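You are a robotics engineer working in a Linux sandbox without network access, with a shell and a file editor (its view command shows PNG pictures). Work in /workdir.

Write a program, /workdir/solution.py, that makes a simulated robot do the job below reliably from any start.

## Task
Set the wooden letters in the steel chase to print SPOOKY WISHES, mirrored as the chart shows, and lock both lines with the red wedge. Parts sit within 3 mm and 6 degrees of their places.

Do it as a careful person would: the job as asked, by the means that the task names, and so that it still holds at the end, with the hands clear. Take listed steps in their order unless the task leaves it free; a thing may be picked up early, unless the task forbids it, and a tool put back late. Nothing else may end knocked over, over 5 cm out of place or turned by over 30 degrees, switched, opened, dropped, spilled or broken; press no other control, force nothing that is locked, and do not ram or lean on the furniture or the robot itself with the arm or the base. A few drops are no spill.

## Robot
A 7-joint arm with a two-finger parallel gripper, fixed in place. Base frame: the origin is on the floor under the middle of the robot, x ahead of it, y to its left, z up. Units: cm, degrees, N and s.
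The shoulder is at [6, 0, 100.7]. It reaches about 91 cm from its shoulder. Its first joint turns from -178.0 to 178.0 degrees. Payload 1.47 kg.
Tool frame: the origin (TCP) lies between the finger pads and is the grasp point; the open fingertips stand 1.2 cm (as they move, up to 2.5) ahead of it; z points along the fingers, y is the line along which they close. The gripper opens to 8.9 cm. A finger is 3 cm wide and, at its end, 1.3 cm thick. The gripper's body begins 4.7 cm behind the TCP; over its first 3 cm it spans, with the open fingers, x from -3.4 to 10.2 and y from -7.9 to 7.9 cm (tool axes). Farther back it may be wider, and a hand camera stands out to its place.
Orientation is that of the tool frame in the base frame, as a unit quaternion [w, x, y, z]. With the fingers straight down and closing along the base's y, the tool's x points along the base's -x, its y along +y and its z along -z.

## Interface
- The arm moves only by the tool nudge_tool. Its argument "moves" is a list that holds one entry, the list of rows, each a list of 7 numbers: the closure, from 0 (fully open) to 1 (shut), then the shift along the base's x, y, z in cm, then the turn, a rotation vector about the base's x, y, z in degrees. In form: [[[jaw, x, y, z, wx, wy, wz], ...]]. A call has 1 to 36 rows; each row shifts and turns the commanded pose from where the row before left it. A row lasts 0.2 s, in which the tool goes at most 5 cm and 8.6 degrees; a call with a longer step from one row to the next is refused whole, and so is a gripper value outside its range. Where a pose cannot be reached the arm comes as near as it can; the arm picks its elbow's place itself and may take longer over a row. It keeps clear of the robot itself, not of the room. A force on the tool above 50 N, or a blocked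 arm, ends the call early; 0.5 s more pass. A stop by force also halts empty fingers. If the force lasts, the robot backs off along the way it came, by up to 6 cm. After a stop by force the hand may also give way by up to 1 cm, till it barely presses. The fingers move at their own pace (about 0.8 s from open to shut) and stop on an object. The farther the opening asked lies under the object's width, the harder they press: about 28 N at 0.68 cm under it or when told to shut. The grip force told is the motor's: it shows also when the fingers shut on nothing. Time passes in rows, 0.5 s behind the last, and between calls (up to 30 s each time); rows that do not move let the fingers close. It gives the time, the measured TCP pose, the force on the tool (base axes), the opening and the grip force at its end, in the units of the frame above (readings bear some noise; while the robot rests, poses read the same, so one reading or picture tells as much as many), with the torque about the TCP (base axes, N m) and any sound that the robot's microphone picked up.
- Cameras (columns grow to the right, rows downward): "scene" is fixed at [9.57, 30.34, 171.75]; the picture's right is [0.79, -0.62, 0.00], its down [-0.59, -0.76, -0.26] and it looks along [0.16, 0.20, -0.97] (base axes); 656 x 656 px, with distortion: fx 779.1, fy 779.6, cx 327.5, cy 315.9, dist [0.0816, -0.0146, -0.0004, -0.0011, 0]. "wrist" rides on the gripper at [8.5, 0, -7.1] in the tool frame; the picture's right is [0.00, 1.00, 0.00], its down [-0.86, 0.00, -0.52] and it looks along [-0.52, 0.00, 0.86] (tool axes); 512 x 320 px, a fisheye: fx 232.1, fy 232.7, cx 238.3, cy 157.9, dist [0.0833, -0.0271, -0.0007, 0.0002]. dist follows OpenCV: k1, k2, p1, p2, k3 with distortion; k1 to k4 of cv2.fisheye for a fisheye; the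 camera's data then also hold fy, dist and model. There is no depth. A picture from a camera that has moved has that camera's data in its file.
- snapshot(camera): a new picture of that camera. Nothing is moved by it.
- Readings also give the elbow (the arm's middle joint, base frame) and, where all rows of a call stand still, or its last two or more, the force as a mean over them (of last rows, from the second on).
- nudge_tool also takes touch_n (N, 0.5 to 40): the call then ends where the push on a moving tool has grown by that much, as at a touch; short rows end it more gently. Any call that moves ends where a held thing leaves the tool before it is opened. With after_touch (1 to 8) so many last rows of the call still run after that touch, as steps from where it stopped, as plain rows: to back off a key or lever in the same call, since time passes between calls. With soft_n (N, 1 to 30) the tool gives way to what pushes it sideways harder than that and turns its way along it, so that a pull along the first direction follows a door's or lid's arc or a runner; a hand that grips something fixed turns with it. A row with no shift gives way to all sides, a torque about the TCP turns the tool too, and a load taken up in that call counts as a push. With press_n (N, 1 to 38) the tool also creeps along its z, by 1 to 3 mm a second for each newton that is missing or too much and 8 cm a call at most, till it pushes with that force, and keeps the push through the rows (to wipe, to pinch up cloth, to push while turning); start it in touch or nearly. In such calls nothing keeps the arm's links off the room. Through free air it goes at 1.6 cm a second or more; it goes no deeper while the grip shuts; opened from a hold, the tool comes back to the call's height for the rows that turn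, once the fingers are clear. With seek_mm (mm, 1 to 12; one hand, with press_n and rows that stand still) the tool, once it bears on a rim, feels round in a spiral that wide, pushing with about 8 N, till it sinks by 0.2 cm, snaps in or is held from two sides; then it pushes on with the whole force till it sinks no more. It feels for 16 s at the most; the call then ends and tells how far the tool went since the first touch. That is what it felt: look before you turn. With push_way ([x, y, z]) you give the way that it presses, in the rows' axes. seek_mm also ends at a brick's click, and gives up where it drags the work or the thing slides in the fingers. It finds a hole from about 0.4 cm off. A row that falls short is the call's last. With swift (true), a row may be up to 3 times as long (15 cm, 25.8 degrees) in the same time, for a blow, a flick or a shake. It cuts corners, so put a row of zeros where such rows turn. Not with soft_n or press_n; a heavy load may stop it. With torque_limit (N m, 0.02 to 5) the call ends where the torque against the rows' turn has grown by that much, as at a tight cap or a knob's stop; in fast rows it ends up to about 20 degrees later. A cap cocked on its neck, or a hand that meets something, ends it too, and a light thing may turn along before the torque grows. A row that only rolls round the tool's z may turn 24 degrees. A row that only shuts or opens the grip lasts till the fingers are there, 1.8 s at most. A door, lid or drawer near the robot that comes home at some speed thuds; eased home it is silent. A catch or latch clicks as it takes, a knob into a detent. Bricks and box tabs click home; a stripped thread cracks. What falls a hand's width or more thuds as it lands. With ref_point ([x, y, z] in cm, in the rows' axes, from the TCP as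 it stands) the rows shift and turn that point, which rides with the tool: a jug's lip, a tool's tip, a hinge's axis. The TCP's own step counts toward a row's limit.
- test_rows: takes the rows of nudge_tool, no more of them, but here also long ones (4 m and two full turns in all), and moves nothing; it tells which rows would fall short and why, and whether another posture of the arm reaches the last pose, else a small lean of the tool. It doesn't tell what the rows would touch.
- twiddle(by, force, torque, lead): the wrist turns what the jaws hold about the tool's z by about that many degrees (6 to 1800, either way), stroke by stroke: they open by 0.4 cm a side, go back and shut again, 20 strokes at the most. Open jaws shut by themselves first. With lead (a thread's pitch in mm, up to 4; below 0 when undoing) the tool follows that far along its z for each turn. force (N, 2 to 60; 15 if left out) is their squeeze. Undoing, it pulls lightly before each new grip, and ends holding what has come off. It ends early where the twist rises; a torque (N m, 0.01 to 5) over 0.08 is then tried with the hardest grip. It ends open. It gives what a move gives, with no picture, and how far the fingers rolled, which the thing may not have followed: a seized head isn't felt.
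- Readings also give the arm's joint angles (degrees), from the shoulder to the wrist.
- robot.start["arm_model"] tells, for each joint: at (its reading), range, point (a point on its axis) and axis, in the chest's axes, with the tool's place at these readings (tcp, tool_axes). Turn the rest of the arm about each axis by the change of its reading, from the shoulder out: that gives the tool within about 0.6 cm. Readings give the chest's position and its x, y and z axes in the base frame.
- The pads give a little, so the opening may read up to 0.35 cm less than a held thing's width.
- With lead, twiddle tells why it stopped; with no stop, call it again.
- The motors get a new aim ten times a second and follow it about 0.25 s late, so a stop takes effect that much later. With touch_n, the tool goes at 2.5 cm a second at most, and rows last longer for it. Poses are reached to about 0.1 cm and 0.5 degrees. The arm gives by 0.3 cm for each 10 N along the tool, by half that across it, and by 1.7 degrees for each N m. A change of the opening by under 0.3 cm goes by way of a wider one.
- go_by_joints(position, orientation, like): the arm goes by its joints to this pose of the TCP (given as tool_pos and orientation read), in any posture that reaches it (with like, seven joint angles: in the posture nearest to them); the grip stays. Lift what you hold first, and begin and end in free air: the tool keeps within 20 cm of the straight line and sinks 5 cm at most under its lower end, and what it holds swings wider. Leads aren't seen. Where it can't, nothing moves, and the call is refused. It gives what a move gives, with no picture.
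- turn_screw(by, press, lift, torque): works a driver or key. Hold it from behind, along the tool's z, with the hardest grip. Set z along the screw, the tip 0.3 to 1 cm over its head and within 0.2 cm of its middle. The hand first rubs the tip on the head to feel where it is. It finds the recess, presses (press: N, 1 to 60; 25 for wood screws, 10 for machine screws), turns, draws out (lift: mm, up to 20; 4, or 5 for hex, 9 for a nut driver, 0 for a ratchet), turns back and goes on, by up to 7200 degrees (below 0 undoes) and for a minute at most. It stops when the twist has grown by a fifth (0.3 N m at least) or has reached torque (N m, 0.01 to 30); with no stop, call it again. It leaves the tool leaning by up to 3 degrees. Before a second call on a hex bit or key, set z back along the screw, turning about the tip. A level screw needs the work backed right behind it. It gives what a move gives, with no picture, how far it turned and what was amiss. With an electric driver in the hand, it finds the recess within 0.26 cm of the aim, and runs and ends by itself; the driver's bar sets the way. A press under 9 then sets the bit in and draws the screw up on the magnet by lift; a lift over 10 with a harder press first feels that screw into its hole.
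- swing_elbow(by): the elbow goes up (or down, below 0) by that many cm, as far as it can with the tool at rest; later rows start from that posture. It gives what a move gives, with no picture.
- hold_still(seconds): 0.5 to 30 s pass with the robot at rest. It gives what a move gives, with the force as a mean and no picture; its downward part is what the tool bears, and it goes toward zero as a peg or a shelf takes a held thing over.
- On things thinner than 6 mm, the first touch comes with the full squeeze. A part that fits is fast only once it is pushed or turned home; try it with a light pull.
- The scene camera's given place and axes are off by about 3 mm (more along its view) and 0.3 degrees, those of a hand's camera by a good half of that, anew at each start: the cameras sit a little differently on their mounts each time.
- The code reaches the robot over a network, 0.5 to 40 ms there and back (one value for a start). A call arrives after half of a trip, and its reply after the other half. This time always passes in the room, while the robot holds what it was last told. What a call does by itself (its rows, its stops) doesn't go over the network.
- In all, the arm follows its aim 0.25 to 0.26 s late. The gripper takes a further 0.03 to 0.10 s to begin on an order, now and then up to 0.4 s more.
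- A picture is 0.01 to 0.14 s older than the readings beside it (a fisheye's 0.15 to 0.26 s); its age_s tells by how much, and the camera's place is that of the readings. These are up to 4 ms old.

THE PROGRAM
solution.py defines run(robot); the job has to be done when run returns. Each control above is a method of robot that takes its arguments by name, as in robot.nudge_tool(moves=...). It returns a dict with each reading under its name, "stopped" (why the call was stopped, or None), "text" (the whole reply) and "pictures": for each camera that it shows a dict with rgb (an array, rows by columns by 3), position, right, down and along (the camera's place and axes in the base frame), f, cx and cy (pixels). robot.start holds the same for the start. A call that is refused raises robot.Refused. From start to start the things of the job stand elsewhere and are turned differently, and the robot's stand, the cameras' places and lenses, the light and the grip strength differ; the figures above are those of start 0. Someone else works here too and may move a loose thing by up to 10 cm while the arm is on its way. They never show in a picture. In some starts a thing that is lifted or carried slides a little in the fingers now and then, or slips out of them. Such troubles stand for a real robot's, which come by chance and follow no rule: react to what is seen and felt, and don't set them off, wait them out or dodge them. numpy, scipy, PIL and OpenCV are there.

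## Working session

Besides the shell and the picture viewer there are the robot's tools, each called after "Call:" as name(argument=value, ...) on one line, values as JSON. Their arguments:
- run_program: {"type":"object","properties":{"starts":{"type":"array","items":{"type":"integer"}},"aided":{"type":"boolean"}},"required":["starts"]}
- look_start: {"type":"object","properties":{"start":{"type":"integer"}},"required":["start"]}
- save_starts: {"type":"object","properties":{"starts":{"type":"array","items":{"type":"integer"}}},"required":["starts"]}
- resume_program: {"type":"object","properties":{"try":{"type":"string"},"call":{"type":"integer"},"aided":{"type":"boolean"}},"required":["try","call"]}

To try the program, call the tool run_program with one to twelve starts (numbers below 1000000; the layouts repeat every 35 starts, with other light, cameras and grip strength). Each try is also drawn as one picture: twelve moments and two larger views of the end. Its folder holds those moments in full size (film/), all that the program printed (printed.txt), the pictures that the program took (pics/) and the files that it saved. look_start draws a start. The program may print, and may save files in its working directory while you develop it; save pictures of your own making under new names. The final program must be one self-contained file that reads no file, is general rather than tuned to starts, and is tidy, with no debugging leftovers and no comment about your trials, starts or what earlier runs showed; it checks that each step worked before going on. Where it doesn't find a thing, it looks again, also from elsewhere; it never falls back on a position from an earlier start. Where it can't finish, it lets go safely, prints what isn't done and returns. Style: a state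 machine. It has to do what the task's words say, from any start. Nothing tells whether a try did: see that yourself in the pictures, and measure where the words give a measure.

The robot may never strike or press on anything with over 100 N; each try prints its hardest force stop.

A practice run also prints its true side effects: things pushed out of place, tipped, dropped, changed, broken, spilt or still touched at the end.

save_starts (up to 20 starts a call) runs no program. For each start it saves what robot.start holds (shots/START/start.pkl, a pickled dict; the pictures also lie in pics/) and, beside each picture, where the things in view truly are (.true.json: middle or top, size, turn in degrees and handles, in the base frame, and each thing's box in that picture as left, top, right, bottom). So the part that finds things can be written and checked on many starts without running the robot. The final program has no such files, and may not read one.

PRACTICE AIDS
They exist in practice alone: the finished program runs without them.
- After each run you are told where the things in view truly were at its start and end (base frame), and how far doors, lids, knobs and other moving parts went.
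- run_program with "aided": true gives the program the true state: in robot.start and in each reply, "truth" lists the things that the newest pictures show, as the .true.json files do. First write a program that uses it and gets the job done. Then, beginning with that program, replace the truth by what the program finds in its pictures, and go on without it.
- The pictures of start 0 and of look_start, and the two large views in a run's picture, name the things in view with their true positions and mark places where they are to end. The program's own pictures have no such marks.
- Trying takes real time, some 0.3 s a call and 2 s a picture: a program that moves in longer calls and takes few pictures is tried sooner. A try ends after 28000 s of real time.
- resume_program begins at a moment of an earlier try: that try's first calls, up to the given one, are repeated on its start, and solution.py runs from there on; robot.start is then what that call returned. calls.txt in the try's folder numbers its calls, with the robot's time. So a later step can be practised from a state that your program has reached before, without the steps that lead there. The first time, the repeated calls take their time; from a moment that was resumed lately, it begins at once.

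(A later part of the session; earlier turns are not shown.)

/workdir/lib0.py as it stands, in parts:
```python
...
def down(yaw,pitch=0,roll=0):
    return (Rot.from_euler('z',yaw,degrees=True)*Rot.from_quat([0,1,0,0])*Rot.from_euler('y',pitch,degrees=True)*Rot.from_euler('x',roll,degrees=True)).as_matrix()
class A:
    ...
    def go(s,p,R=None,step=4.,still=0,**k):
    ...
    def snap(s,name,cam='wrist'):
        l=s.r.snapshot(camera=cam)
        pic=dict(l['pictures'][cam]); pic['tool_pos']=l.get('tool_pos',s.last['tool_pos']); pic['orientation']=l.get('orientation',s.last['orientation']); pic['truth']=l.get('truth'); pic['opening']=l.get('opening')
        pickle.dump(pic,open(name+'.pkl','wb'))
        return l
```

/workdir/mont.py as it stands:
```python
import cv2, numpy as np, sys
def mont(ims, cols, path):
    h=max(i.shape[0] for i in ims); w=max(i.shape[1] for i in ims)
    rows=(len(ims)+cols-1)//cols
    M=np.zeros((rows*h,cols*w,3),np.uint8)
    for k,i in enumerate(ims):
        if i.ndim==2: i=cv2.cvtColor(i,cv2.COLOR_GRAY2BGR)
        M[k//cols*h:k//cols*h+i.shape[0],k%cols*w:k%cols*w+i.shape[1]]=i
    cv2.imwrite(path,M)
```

```bash
cd /workdir; ls runs/004_start0 runs/004_start0/*/; head -c 4000 runs/004_start0/printed.txt; head -5 runs/004_start0/calls.txt | cut -c1-300
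```

```text
runs/004_start0:
a0.pkl
b1.pkl
b2.pkl
c1.pkl
c2.pkl
c3.pkl
c4.pkl
c5.pkl
calls.txt
film
film.png
pics
printed.txt
s1.pkl
solution.py
w1.pkl
w2.pkl
w3.pkl

runs/004_start0/film/:
00_0s.png
01_6s.png
02_6s.png
03_12s.png
04_12s.png
05_19s.png
06_19s.png
07_26s.png
08_26s.png
09_27s.png
10_27s.png
11_27s.png

runs/004_start0/pics/:
000_scene.json
000_scene.png
000_wrist.json
000_wrist.png
002_wrist.json
002_wrist.png
004_wrist.json
004_wrist.png
007_wrist.json
007_wrist.png
009_wrist.json
009_wrist.png
014_wrist.json
014_wrist.png
016_wrist.json
016_wrist.png
020_wrist.json
020_wrist.png
022_wrist.json
022_wrist.png
024_wrist.json
024_wrist.png
027_wrist.json
027_wrist.png
029_wrist.json
029_wrist.png
030_scene.json
030_scene.png
stopped None
text time: 0.0
tool_pos: [39.31, 24.46, 109.78]
orientation: [0.0, 0.0, 1.0, 0.0]
ft_force: [0.1, 0.6, -0.2]
wrist_torque: [0.02, -0.02, -0.02]
opening: 8.9
grasp_force: 0.1
joint angles: [43.1, -12.5, -5.9, 108.6, -1.3, 83.9, -142.5]
elbow: [5.04, -1.17, 130.4]
chest position: [0.11, 0.0, 100.63]
chest axes: [[1.0, 0.0, 0.0], [0.0, 1.0, 0.0], [0.0, 0.0, 1.0]]
time 0.0
tool_pos [39.31, 24.46, 109.78]
orientation [0.0, 0.0, 1.0, 0.0]
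ft_force [0.1, 0.6, -0.2]
wrist_torque [0.02, -0.02, -0.02]
opening 8.9
grasp_force 0.1
joint angles [43.1, -12.5, -5.9, 108.6, -1.3, 83.9, -142.5]
elbow [5.04, -1.17, 130.4]
chest position [0.11, 0.0, 100.63]
chest axes [[1.0, 0.0, 0.0], [0.0, 1.0, 0.0], [0.0, 0.0, 1.0]]
arm_model {'at': [43.13, -12.49, -5.9, 108.56, -1.28, 83.86, -142.5], 'range': [[-175.0, 175.0], [-116.0, 118.0], [-175.0, 175.0], [-3.0, 181.0], [-175.0, 175.0], [-95.0, 178.0], [-175.0, 175.0]], 'point': [[6.0, 0.0, 0.0], [6.0, 0.0, 0.0], [1.38, -4.33, 28.61], [5.47, -1.24, 29.74], [33.24, 19.86, 33.78], [33.24, 19.86, 33.78], [39.27, 24.49, 24.08]], 'axis': [[0.0, 0.0, 1.0], [-0.6836, 0.7298, 0.0], [-0.1578, -0.1478, 0.9763], [-0.6068, 0.7946, 0.0222], [0.7888, 0.6053, -0.1069], [-0.6088, 0.7933, 0.0], [0.0, 0.0, -1.0]], 'slides': [False, False, False, False, False, False, False], 'tcp': [39.27, 24.49, 9.1], 'tool_axes': [[-1.0, 0.0, 0.0], [0.0, 1.0, 0.0], [0.0, 0.0, -1.0]]}
['Refused', '__class__', '__delattr__', '__dict__', '__dir__', '__doc__', '__eq__', '__firstlineno__', '__format__', '__ge__', '__getattr__', '__getattribute__', '__getstate__', '__gt__', '__hash__', '__init__', '__init_subclass__', '__le__', '__lt__', '__module__', '__ne__', '__new__', '__reduce__', '__reduce_ex__', '__repr__', '__setattr__', '__sizeof__', '__static_attributes__', '__str__', '__subclasshook__', '__weakref__', '_answer', '_n', 'start']
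go [ 30  40 105] -> [29.89, 40.07, 105.06] [-0.001, -0.384, 0.923, -0.001] [0.1, 0.1, 0.5] 8.9 0.1 None [54.5, -2.5, 4.6, 106.1, 0.3, 76.7, -166.1] 2.2 []
time: 2.2
tool_pos: [29.89, 40.07, 105.06]
orientation: [-0.001, -0.384, 0.923, -0.001]
ft_force: [0.1, 0.1, 0.5]
wrist_torque: [0.0, 0.03, 0.0]
opening: 8.9
grasp_force: 0.1
joint angles: [54.5, -2.5, 4.6, 106.1, 0.3, 76.7, -166.1]
elbow: [7.72, 3.36, 130.17]
joints allow a turn about the tool's z of: [340.0, -10.0]
chest position: [0.11, 0.0, 100.63]
chest axes: [[1.0, 0.0, 0.0], [0.0, 1.0, 0.0], [0.0, 0.0, 1.0]]
taken ['stopped', 'text', 'taken', 'truth', 'pictures']
go [16 66 95] -> [16.02, 66.0, 95.21] [-0.001, -0.382, 0.924, 0.001] [0.1, 0.3, 0.0] 8.9 0.1 None [75.3, 44.2, 11.5, 56.4, -8.1, 80.0, -140.0] 4.8 []
go [16 66 84] -> [15.96, 65.98, 84.26] [0.0, -0.382, 0.924, 0.001] [0.3, 0.0, 0.2] 8.9 0.0 None [73.8, 47.4, 12.1, 69.0, -9.8, 64.4, -138.6] 6.4 []
go [14 64 80] -> [13.85, 64.09, 80.05] [0.0, -0.382, 0.924, 0.001] [0.7, 0.4, 0.2] 8.9 0.1 None [75.4, 45.1, 10.3, 80.0, -8.9, 55.6, -137.2] 7.6 []
go [14 64 95] -> [14.01, 64.05, 94.98] [-0.001, -0.382, 0.924, 0.001] [0.4, -1.1, -0.7] 8.9 0.0 None [74.4, 37.7, 13.3, 67.6, -8.3, 75.5, -137.8] 9.1 []
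go [14 64 95] -> [13.92, 64.01, 94.99] [-0.002, 0.384, 0.923, 0.001] [-0.8, -0.5, 0.2] 3.56 0.1 None [84.2, 36.8, -2.1, 68.2, 1.4, 74.9, -52.6] 12.1 []
go [15.  65.5 84. ] -> [15.01, 65.53, 84.02] [-0.001, 0.382, 0.924, 0.001] [1.0, 1.0, -0.2] 3.56 0.0 None [84.5, 45.4, -3.3, 71.9, 2.8, 62.7, -54.1] 13.4 []
go [15.  65.5 80. ] -> [15.03, 65.48, 80.24] [-0.001, 0.382, 0.924, 0.001] [-0.6, -0.4, -0.6] 3.56 0.1 None [84.1, 48.1, -2.8, 74.0, 2.5, 57.8, -54.1] 14.6 []
go [15 64 95] -> [14.93, 64.18, 95.0] [-0.002, 0.382, 0.924, 0.002] [0.4, 0.2, 0.0] 3.56 0.1 None [82.9, 37.3, -1.4, 67.4, 0.9, 75.2, -53.4] 16.1 []
go [32 55 90] -> [31.9, 55.02, 90.04] [0.0, -0.386, 0.923, 0.002] [-0.1, 0.6, -0.2] 8.86 0.1 None [58.2, 30.1, 8.4, 87.4, -4.7, 62.8, -157.6] 19.3 []
go [30.  49.5 81. ] -> [29.86, 49.53, 81.1] [-0.001, -0.601, 0.799, 0.001] [0.8, 0.4, -0.4] 8.86 0.1 None [35.2, 30.7, 32.1, 108.0, -21.51 2.2 s nudge_tool
2 2.3 s snapshot
3 4.8 s nudge_tool
4 4.8 s snapshot
5 6.4 s nudge_tool
```

View /workdir/runs/004_start0/film.png

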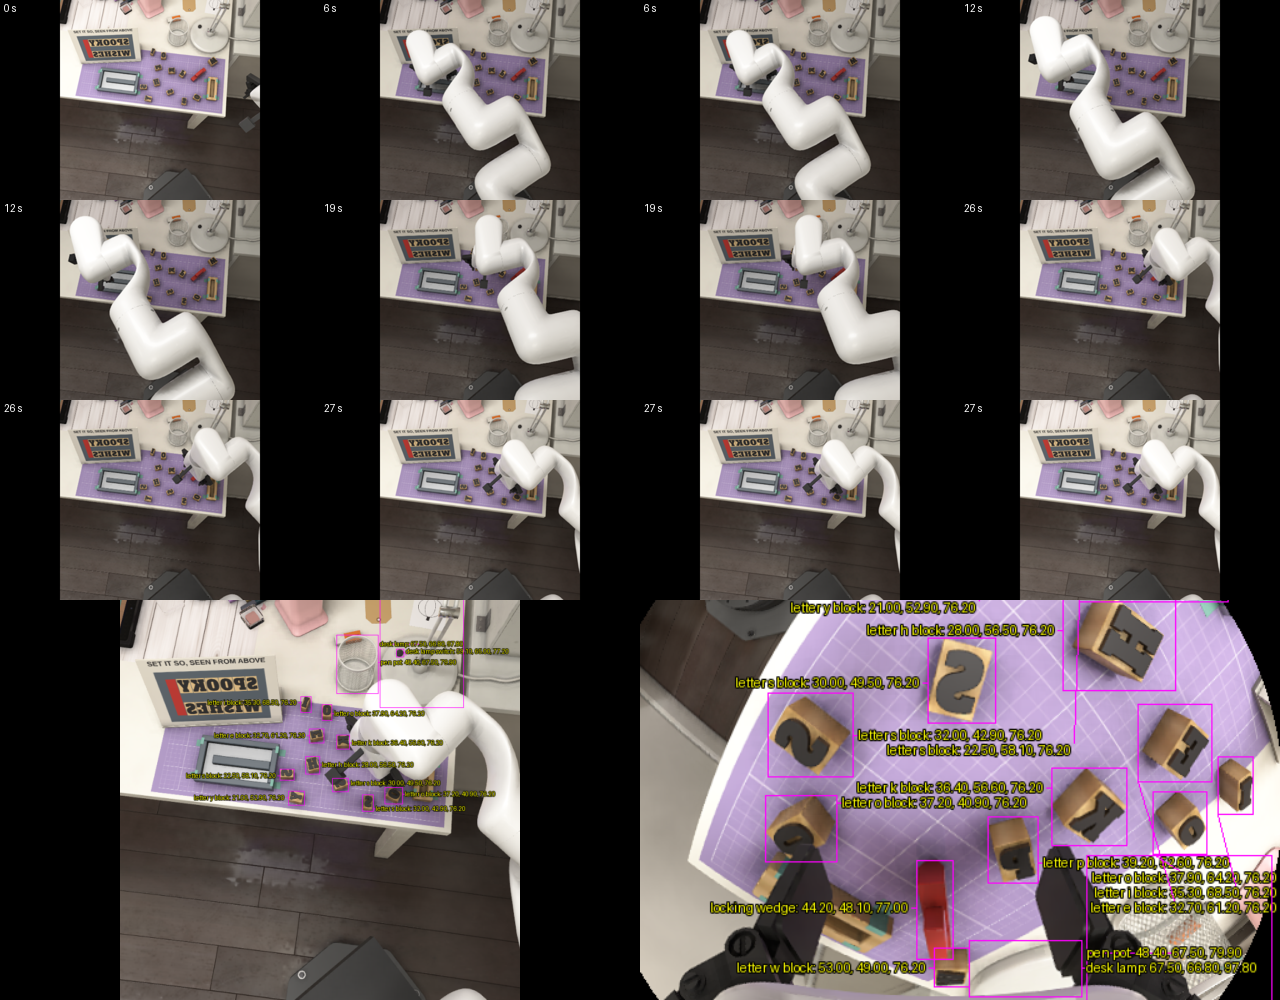

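```bash
cd /workdir && python3 -c "
from mont import *
import pickle
d='runs/004_start0/'
f=lambda n:cv2.resize(pickle.load(open(d+n+'.pkl','rb'))['rgb'][:,:,::-1],None,fx=1.9,fy=1.9,interpolation=cv2.INTER_CUBIC)
mont([f(n) for n in ['c1','c2','c3','c4']],2,'v/a.png')
mont([f(n) for n in ['c5','b2','w1','w2']],2,'v/b.png')
"
```

```text
(no output)
```

View /workdir/v/a.png

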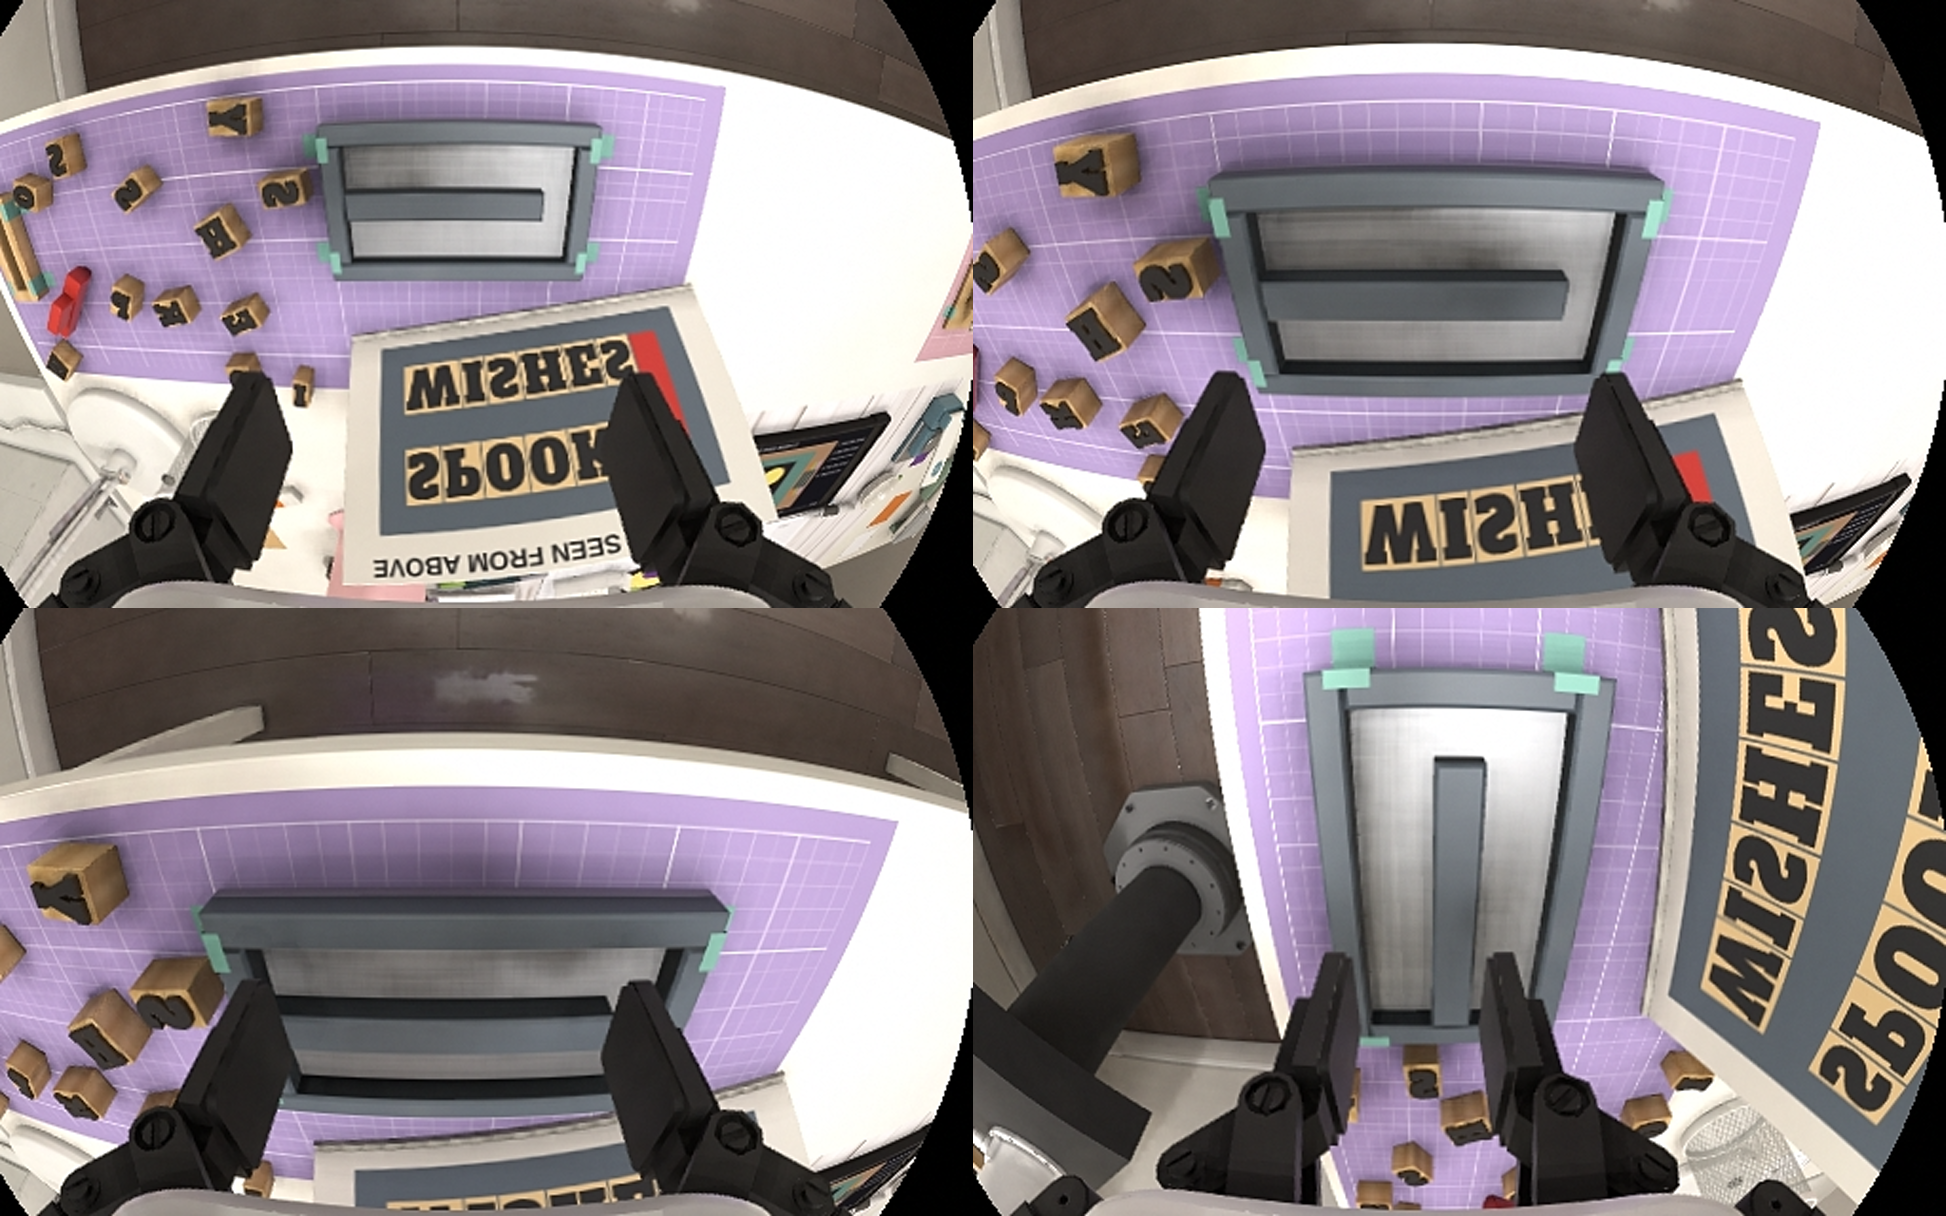

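View /workdir/v/b.png

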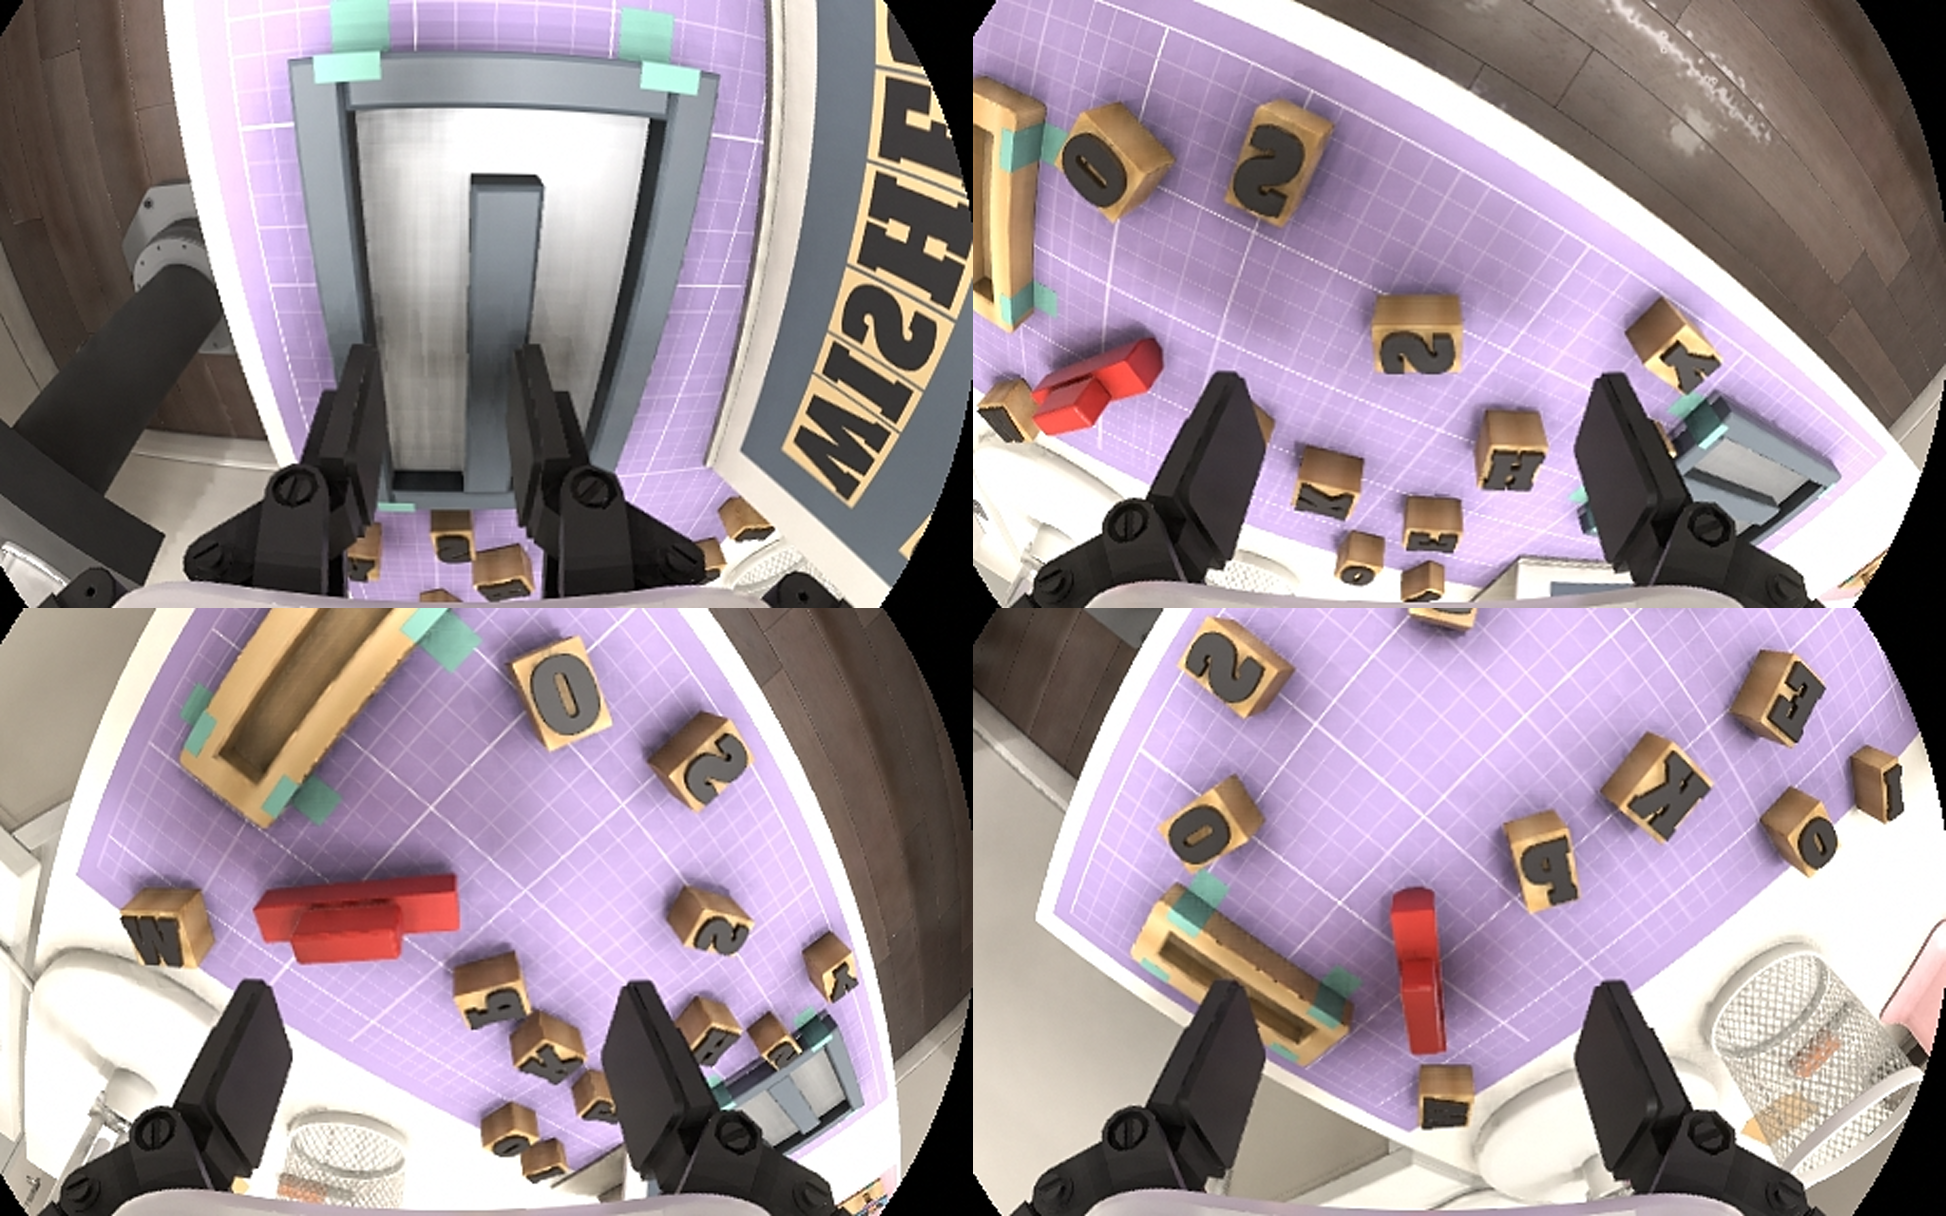

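```bash
cd /workdir && cat > cam.py <<'E'
import numpy as np, cv2, pickle
from mont import mont
def project(c,P):
    d=np.asarray(P,float)-c['position']
    x=d@c['right']; y=d@c['down']; z=d@c['along']
    k=c['dist']
    if c['model']=='fisheye':
        r=np.hypot(x,y)+1e-9; t=np.arctan2(r,z); t2=t*t
        s=t*(1+t2*(k[0]+t2*(k[1]+t2*(k[2]+t2*k[3]))))/r
        u,v=x*s,y*s
    else:
        x,y=x/z,y/z; r2=x*x+y*y; s=1+r2*(k[0]+r2*(k[1]+r2*k[4]))
        u=x*s+2*k[2]*x*y+k[3]*(r2+2*x*x); v=y*s+k[2]*(r2+2*y*y)+2*k[3]*x*y
    return np.stack([c['f']*u+c['cx'],c['fy']*v+c['cy']],-1)
def plane(c,o,ex,ey,w,h,res):
    xs=(np.arange(int(w*res))-(int(w*res)-1)/2)/res; ys=-(np.arange(int(h*res))-(int(h*res)-1)/2)/res
    P=np.array(o,float)+xs[None,:,None]*np.array(ex,float)+ys[:,None,None]*np.array(ey,float)
    uv=project(c,P).astype(np.float32)
    return cv2.remap(np.ascontiguousarray(c['rgb'][:,:,::-1]),uv[...,0],uv[...,1],cv2.INTER_CUBIC)
def ortho(c,o,yaw,w,h,res):
    a=np.radians(yaw); return plane(c,o,[np.cos(a),np.sin(a),0],[-np.sin(a),np.cos(a),0],w,h,res)
def grid(im,res,step=1):
    im=im.copy(); h,w=im.shape[:2]
    for i in range(-40,41):
        x=int(round((w-1)/2+i*res*step)); y=int(round((h-1)/2-i*res*step))
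        if 0<=x<w: cv2.line(im,(x,0),(x,12),(0,255,255),1); cv2.putText(im,str(i*step),(x+2,24),0,.4,(0,0,255))
        if 0<=y<h: cv2.line(im,(0,y),(12,y),(0,255,255),1); cv2.putText(im,str(i*step),(14,y+4),0,.4,(0,0,255))
        for j in range(-40,41):
            yy=int(round((h-1)/2-j*res*step))
            if 0<=x<w and 0<=yy<h: im[yy,x]=(0,255,255)
    return im
def L(p): return pickle.load(open(p,'rb'))
E
python3 -c "
from cam import *
d='runs/004_start0/'
mont([grid(ortho(L(d+n+'.pkl'),[15.7,66.6,76.3],-45,20,13,48),48) for n in ['c1','c2','c4','c5']],2,'v/a.png')
"
```

```text
(no output)
```

View /workdir/v/a.png

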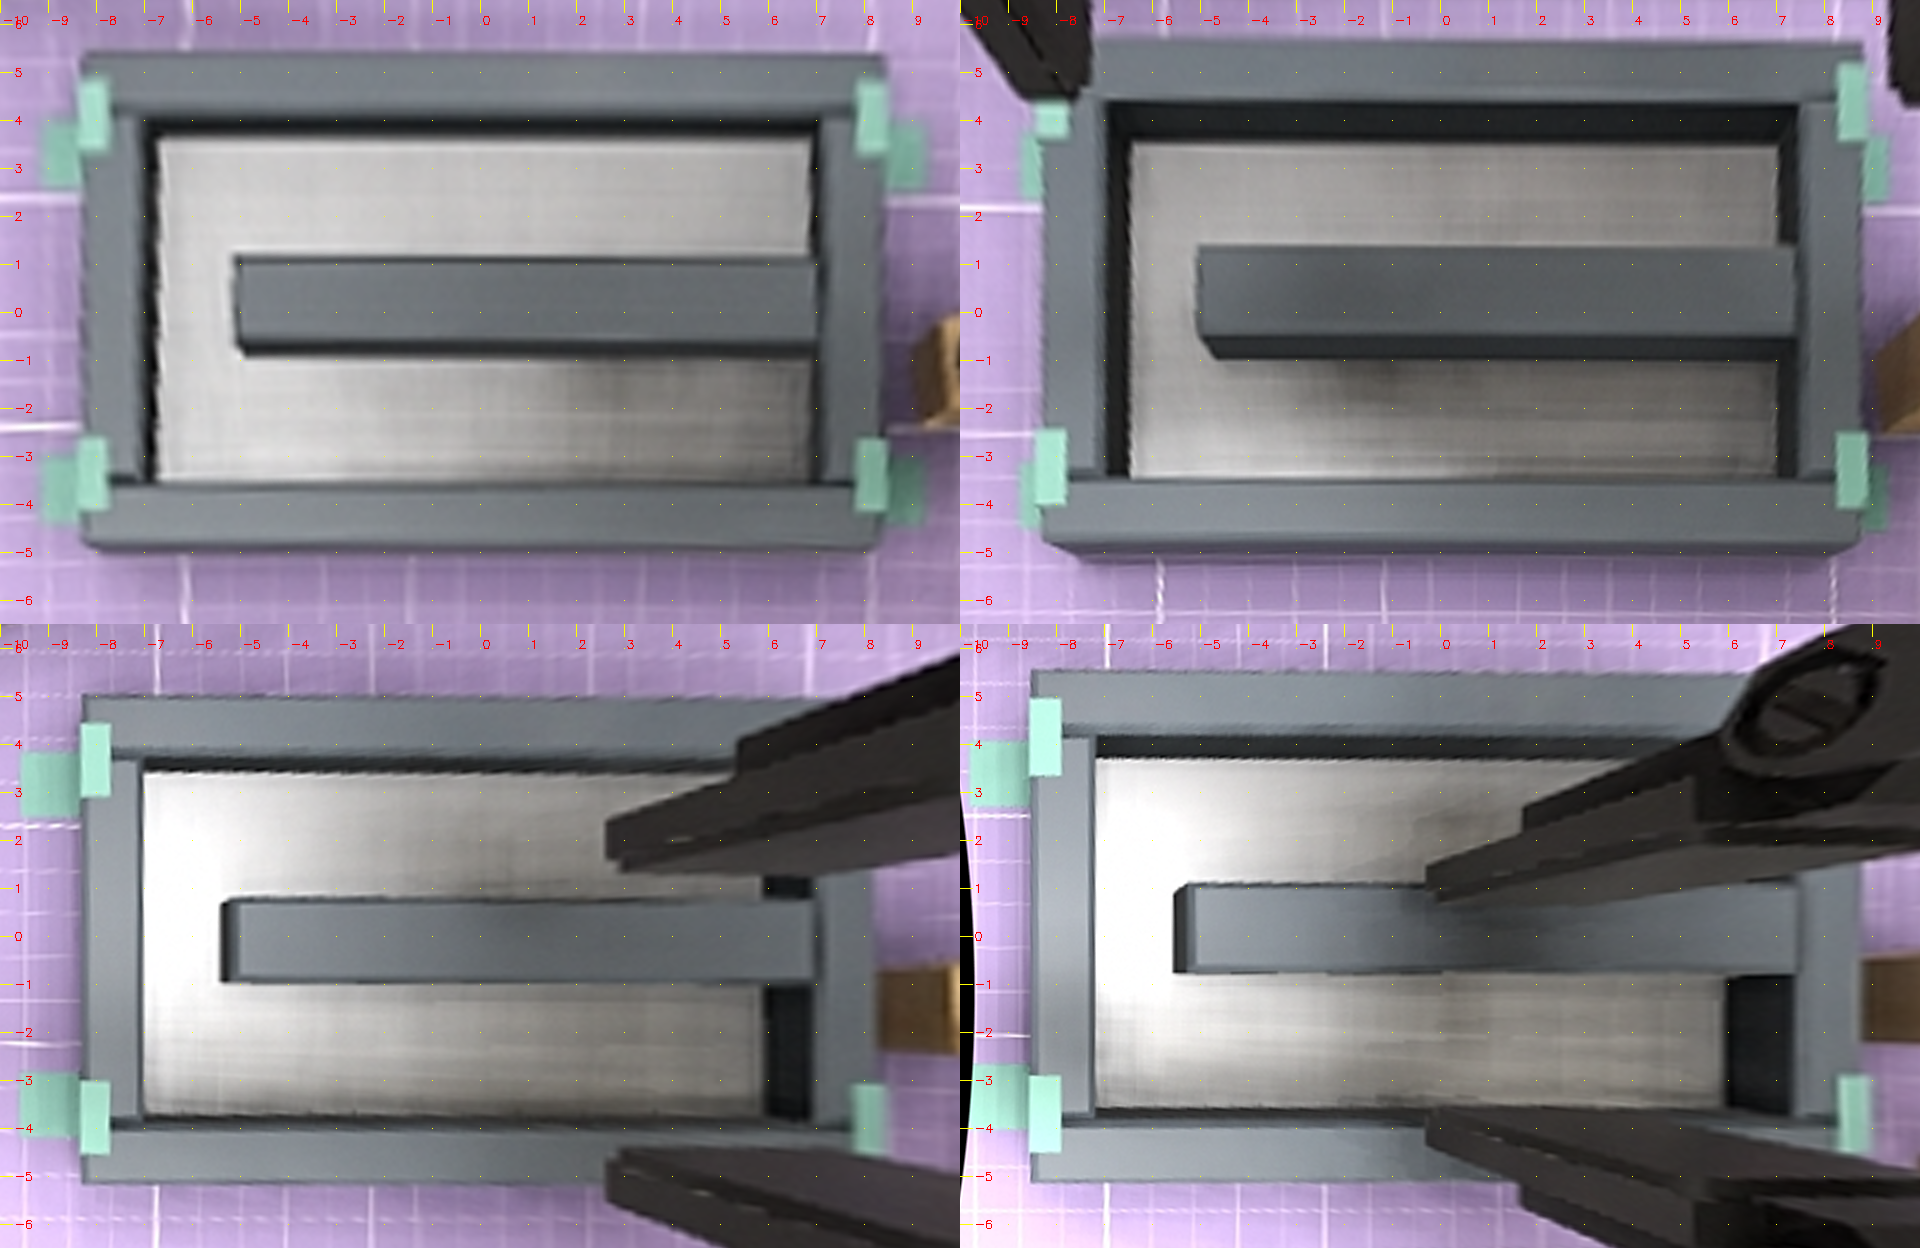

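```bash
cd /workdir && cat lib0.py > solution.py; cat >> solution.py <<'E'
def run(robot):
    a=A(robot)
    def show(l,t=''): print(t,l['time'],l['tool_pos'],l['orientation'],l['ft_force'],l['wrist_torque'],l['opening'],l['grasp_force'],l['stopped'])
    a.go([25,50,100],down(-45))
    a.go([17,63,86],down(-45),still=1)
    for i in range(4):
        show(robot.hold_still(seconds=0.5),'hold'); a.snap('h%d'%i)
    for i in range(6):
        a.go(a.p+[0.02,0,0],still=3); a.snap('m%d'%i)
    for i in range(6):
        d=np.random.default_rng(i).normal(size=3)*2; d[2]=abs(d[2]); p=a.p.copy()
        a.go(p+d); a.go(p,still=4); a.snap('r%d'%i)
    # fingertip height on mat
    a.go([14,64,95],down(-45))
    a.go([25,47,90],down(-45))
    for jaw in (1,0.8,0.68,0.6,0.5,0.4):
        a.jaw=jaw
        a.go([25.5,48,78.5],still=3)
        l=a.go([25.5,48,75.5],step=0.1,touch_n=3); print(l['text'])
        show(robot.hold_still(seconds=0.6),'after')
        a.go(a.p+[0,0,2])
    a.jaw=0
    a.go([25,47,90],down(-45))
    T=[t for t in robot.start['truth'] if 'centre' in t]
    print(robot.start['truth'][:1])
E
```

```text
(no output)
```

Call:
run_program(starts=[0], aided=true)

```text
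start 0: the program ran to its end; ended at 72 s after 67 calls; force stops 0; side effects: none; picture: runs/005_start0/film.png
truly, at the start (base frame, cm): letter s block middle [32.0, 42.9, 76.2], turned 135.0 degrees; letter p block middle [39.2, 52.6, 76.2], turned 106.0 degrees; letter o block middle [37.9, 64.2, 76.2], turned -40.0 degrees; letter o block middle [37.2, 40.9, 76.2], turned -156.0 degrees; letter k block middle [36.4, 56.6, 76.2], turned 55.0 degrees; letter y block middle [21.0, 52.9, 76.2], turned 39.0 degrees; letter w block middle [53.0, 49.0, 76.2], turned 176.0 degrees; letter i block middle [35.3, 68.5, 76.2], turned 122.0 degrees; letter s block middle [22.5, 58.1, 76.2], turned 51.0 degrees; letter h block middle [28.0, 56.5, 76.2], turned 158.0 degrees; letter e block middle [32.7, 61.2, 76.2], turned 66.0 degrees; letter s block middle [30.0, 49.5, 76.2], turned 74.0 degrees; locking wedge middle [44.2, 48.1, 77.0], turned 93.0 degrees
truly, at the end (base frame, cm): letter s block middle [32.0, 42.9, 76.2], turned 135.0 degrees; letter p block middle [39.2, 52.6, 76.2], turned 106.0 degrees; letter o block middle [37.9, 64.2, 76.2], turned -40.0 degrees; letter o block middle [37.2, 40.9, 76.2], turned -156.0 degrees; letter k block middle [36.4, 56.6, 76.2], turned 55.0 degrees; letter y block middle [21.0, 52.9, 76.2], turned 39.0 degrees; letter w block middle [53.0, 49.0, 76.2], turned 176.0 degrees; letter i block middle [35.3, 68.5, 76.2], turned 122.0 degrees; letter s block middle [22.5, 58.1, 76.2], turned 51.0 degrees; letter h block middle [28.0, 56.5, 76.2], turned 158.0 degrees; letter e block middle [32.7, 61.2, 76.2], turned 66.0 degrees; letter s block middle [30.8, 49.9, 76.2], turned 53.0 degrees; locking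 wedge middle [44.2, 48.1, 77.0], turned 93.0 degrees; pen pot middle [48.4, 67.5, 79.9], turned 135.0 degrees; type chart middle [20.7, 79.4, 83.1], turned -35.0 degrees; desk lamp switch middle [59.1, 65.0, 77.2], slid to -0.0 (shut 0.0, open 0.2)
truly, parts that move: desk lamp switch slides from 0 (shut) to 2 (open) mm: -0 at the start, -0 to -0 on the way, -0 at the end
e tool got [56.3, 25.2, 12.2, 117.0, -8.3, 38.4, -61.1] 64.8 []
time: 64.8
tool_pos: [25.37, 48.11, 78.32]
orientation: [0.0, 0.383, 0.924, 0.001]
ft_force: [0.2, 0.1, -0.1]
wrist_torque: [-0.01, 0.03, 0.03]
opening: 4.41
grasp_force: 0.1
joint angles: [56.3, 25.2, 12.2, 117.0, -8.3, 38.4, -61.1]
elbow: [14.74, 14.93, 125.26]
joints allow a turn about the tool's z of: [280.0, -150.0]
chest position: [0.11, 0.0, 100.63]
chest axes: [[1.0, 0.0, 0.0], [0.0, 1.0, 0.0], [0.0, 0.0, 1.0]]
stopped in row 4: the force on the tool changed by as much as was asked; the commanded pose now lies on the row's line, as far along as the tool got
after 65.9 [25.54, 48.17, 78.35] [0.0, 0.383, 0.924, 0.001] [0.0, 0.1, 1.1] [-0.01, 0.0, 0.02] 4.41 0.0 None
go [25.37 48.11 80.32] -> [25.54, 48.06, 80.41] [0.0, 0.383, 0.924, 0.001] [-0.2, -1.0, -0.7] 4.41 0.0 None [55.6, 22.9, 12.8, 116.7, -7.6, 41.0, -61.8] 66.7 []
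go [25.5 48.  78.5] -> [25.76, 48.38, 79.13] [0.004, 0.383, 0.924, 0.01] [-0.1, 0.5, 8.3] 5.41 2.1 None [56.0, 24.3, 12.3, 117.0, -8.8, 38.4, -60.9] 68.0 []
go [25.5 48.  75.5] -> [25.95, 48.44, 79.17] [0.004, 0.383, 0.924, 0.011] [0.4, 0.2, 0.8] 5.31 0.1 stopped in row 3: the force on the tool changed by as much as was asked; the commanded pose now lies on the row's line, as far along as the tool got [56.0, 24.4, 12.3, 117.0, -9.1, 38.1, -60.6] 69.2 []
time: 69.2
tool_pos: [25.95, 48.44, 79.17]
orientation: [0.004, 0.383, 0.924, 0.011]
ft_force: [0.4, 0.2, 0.8]
wrist_torque: [-0.01, -0.03, 0.02]
opening: 5.31
grasp_force: 0.1
joint angles: [56.0, 24.4, 12.3, 117.0, -9.1, 38.1, -60.6]
elbow: [14.37, 14.38, 125.29]
joints allow a turn about the tool's z of: [280.0, -150.0]
chest position: [0.11, 0.0, 100.63]
chest axes: [[1.0, 0.0, 0.0], [0.0, 1.0, 0.0], [0.0, 0.0, 1.0]]
stopped in row 3: the force on the tool changed by as much as was asked; the commanded pose now lies on the row's line, as far along as the tool got
after 70.4 [25.8, 48.52, 79.23] [0.004, 0.383, 0.924, 0.011] [-0.6, -0.3, 1.4] [0.03, -0.05, 0.01] 5.28 0.1 None
go [25.95 48.44 81.17] -> [25.88, 48.29, 81.06] [0.004, 0.383, 0.924, 0.01] [-0.4, 0.3, 0.3] 5.28 0.1 None [55.3, 21.9, 13.0, 117.0, -8.1, 40.7, -61.4] 71.1 []
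go [25 47 90] -> [25.0, 46.87, 90.04] [0.001, 0.383, 0.924, 0.001] [-0.9, -0.6, 0.6] 8.87 0.0 None [53.3, 11.3, 15.6, 114.9, -3.8, 54.2, -64.1] 72.4 []
[{'name': 'letter s block', 'centre': [32.0, 42.9, 76.2], 'size': [1.8, 2.8, 2.3], 'yaw': 135.0, 'tilt': 0, 'foot_top_z': [75.0, 77.3]}]
```

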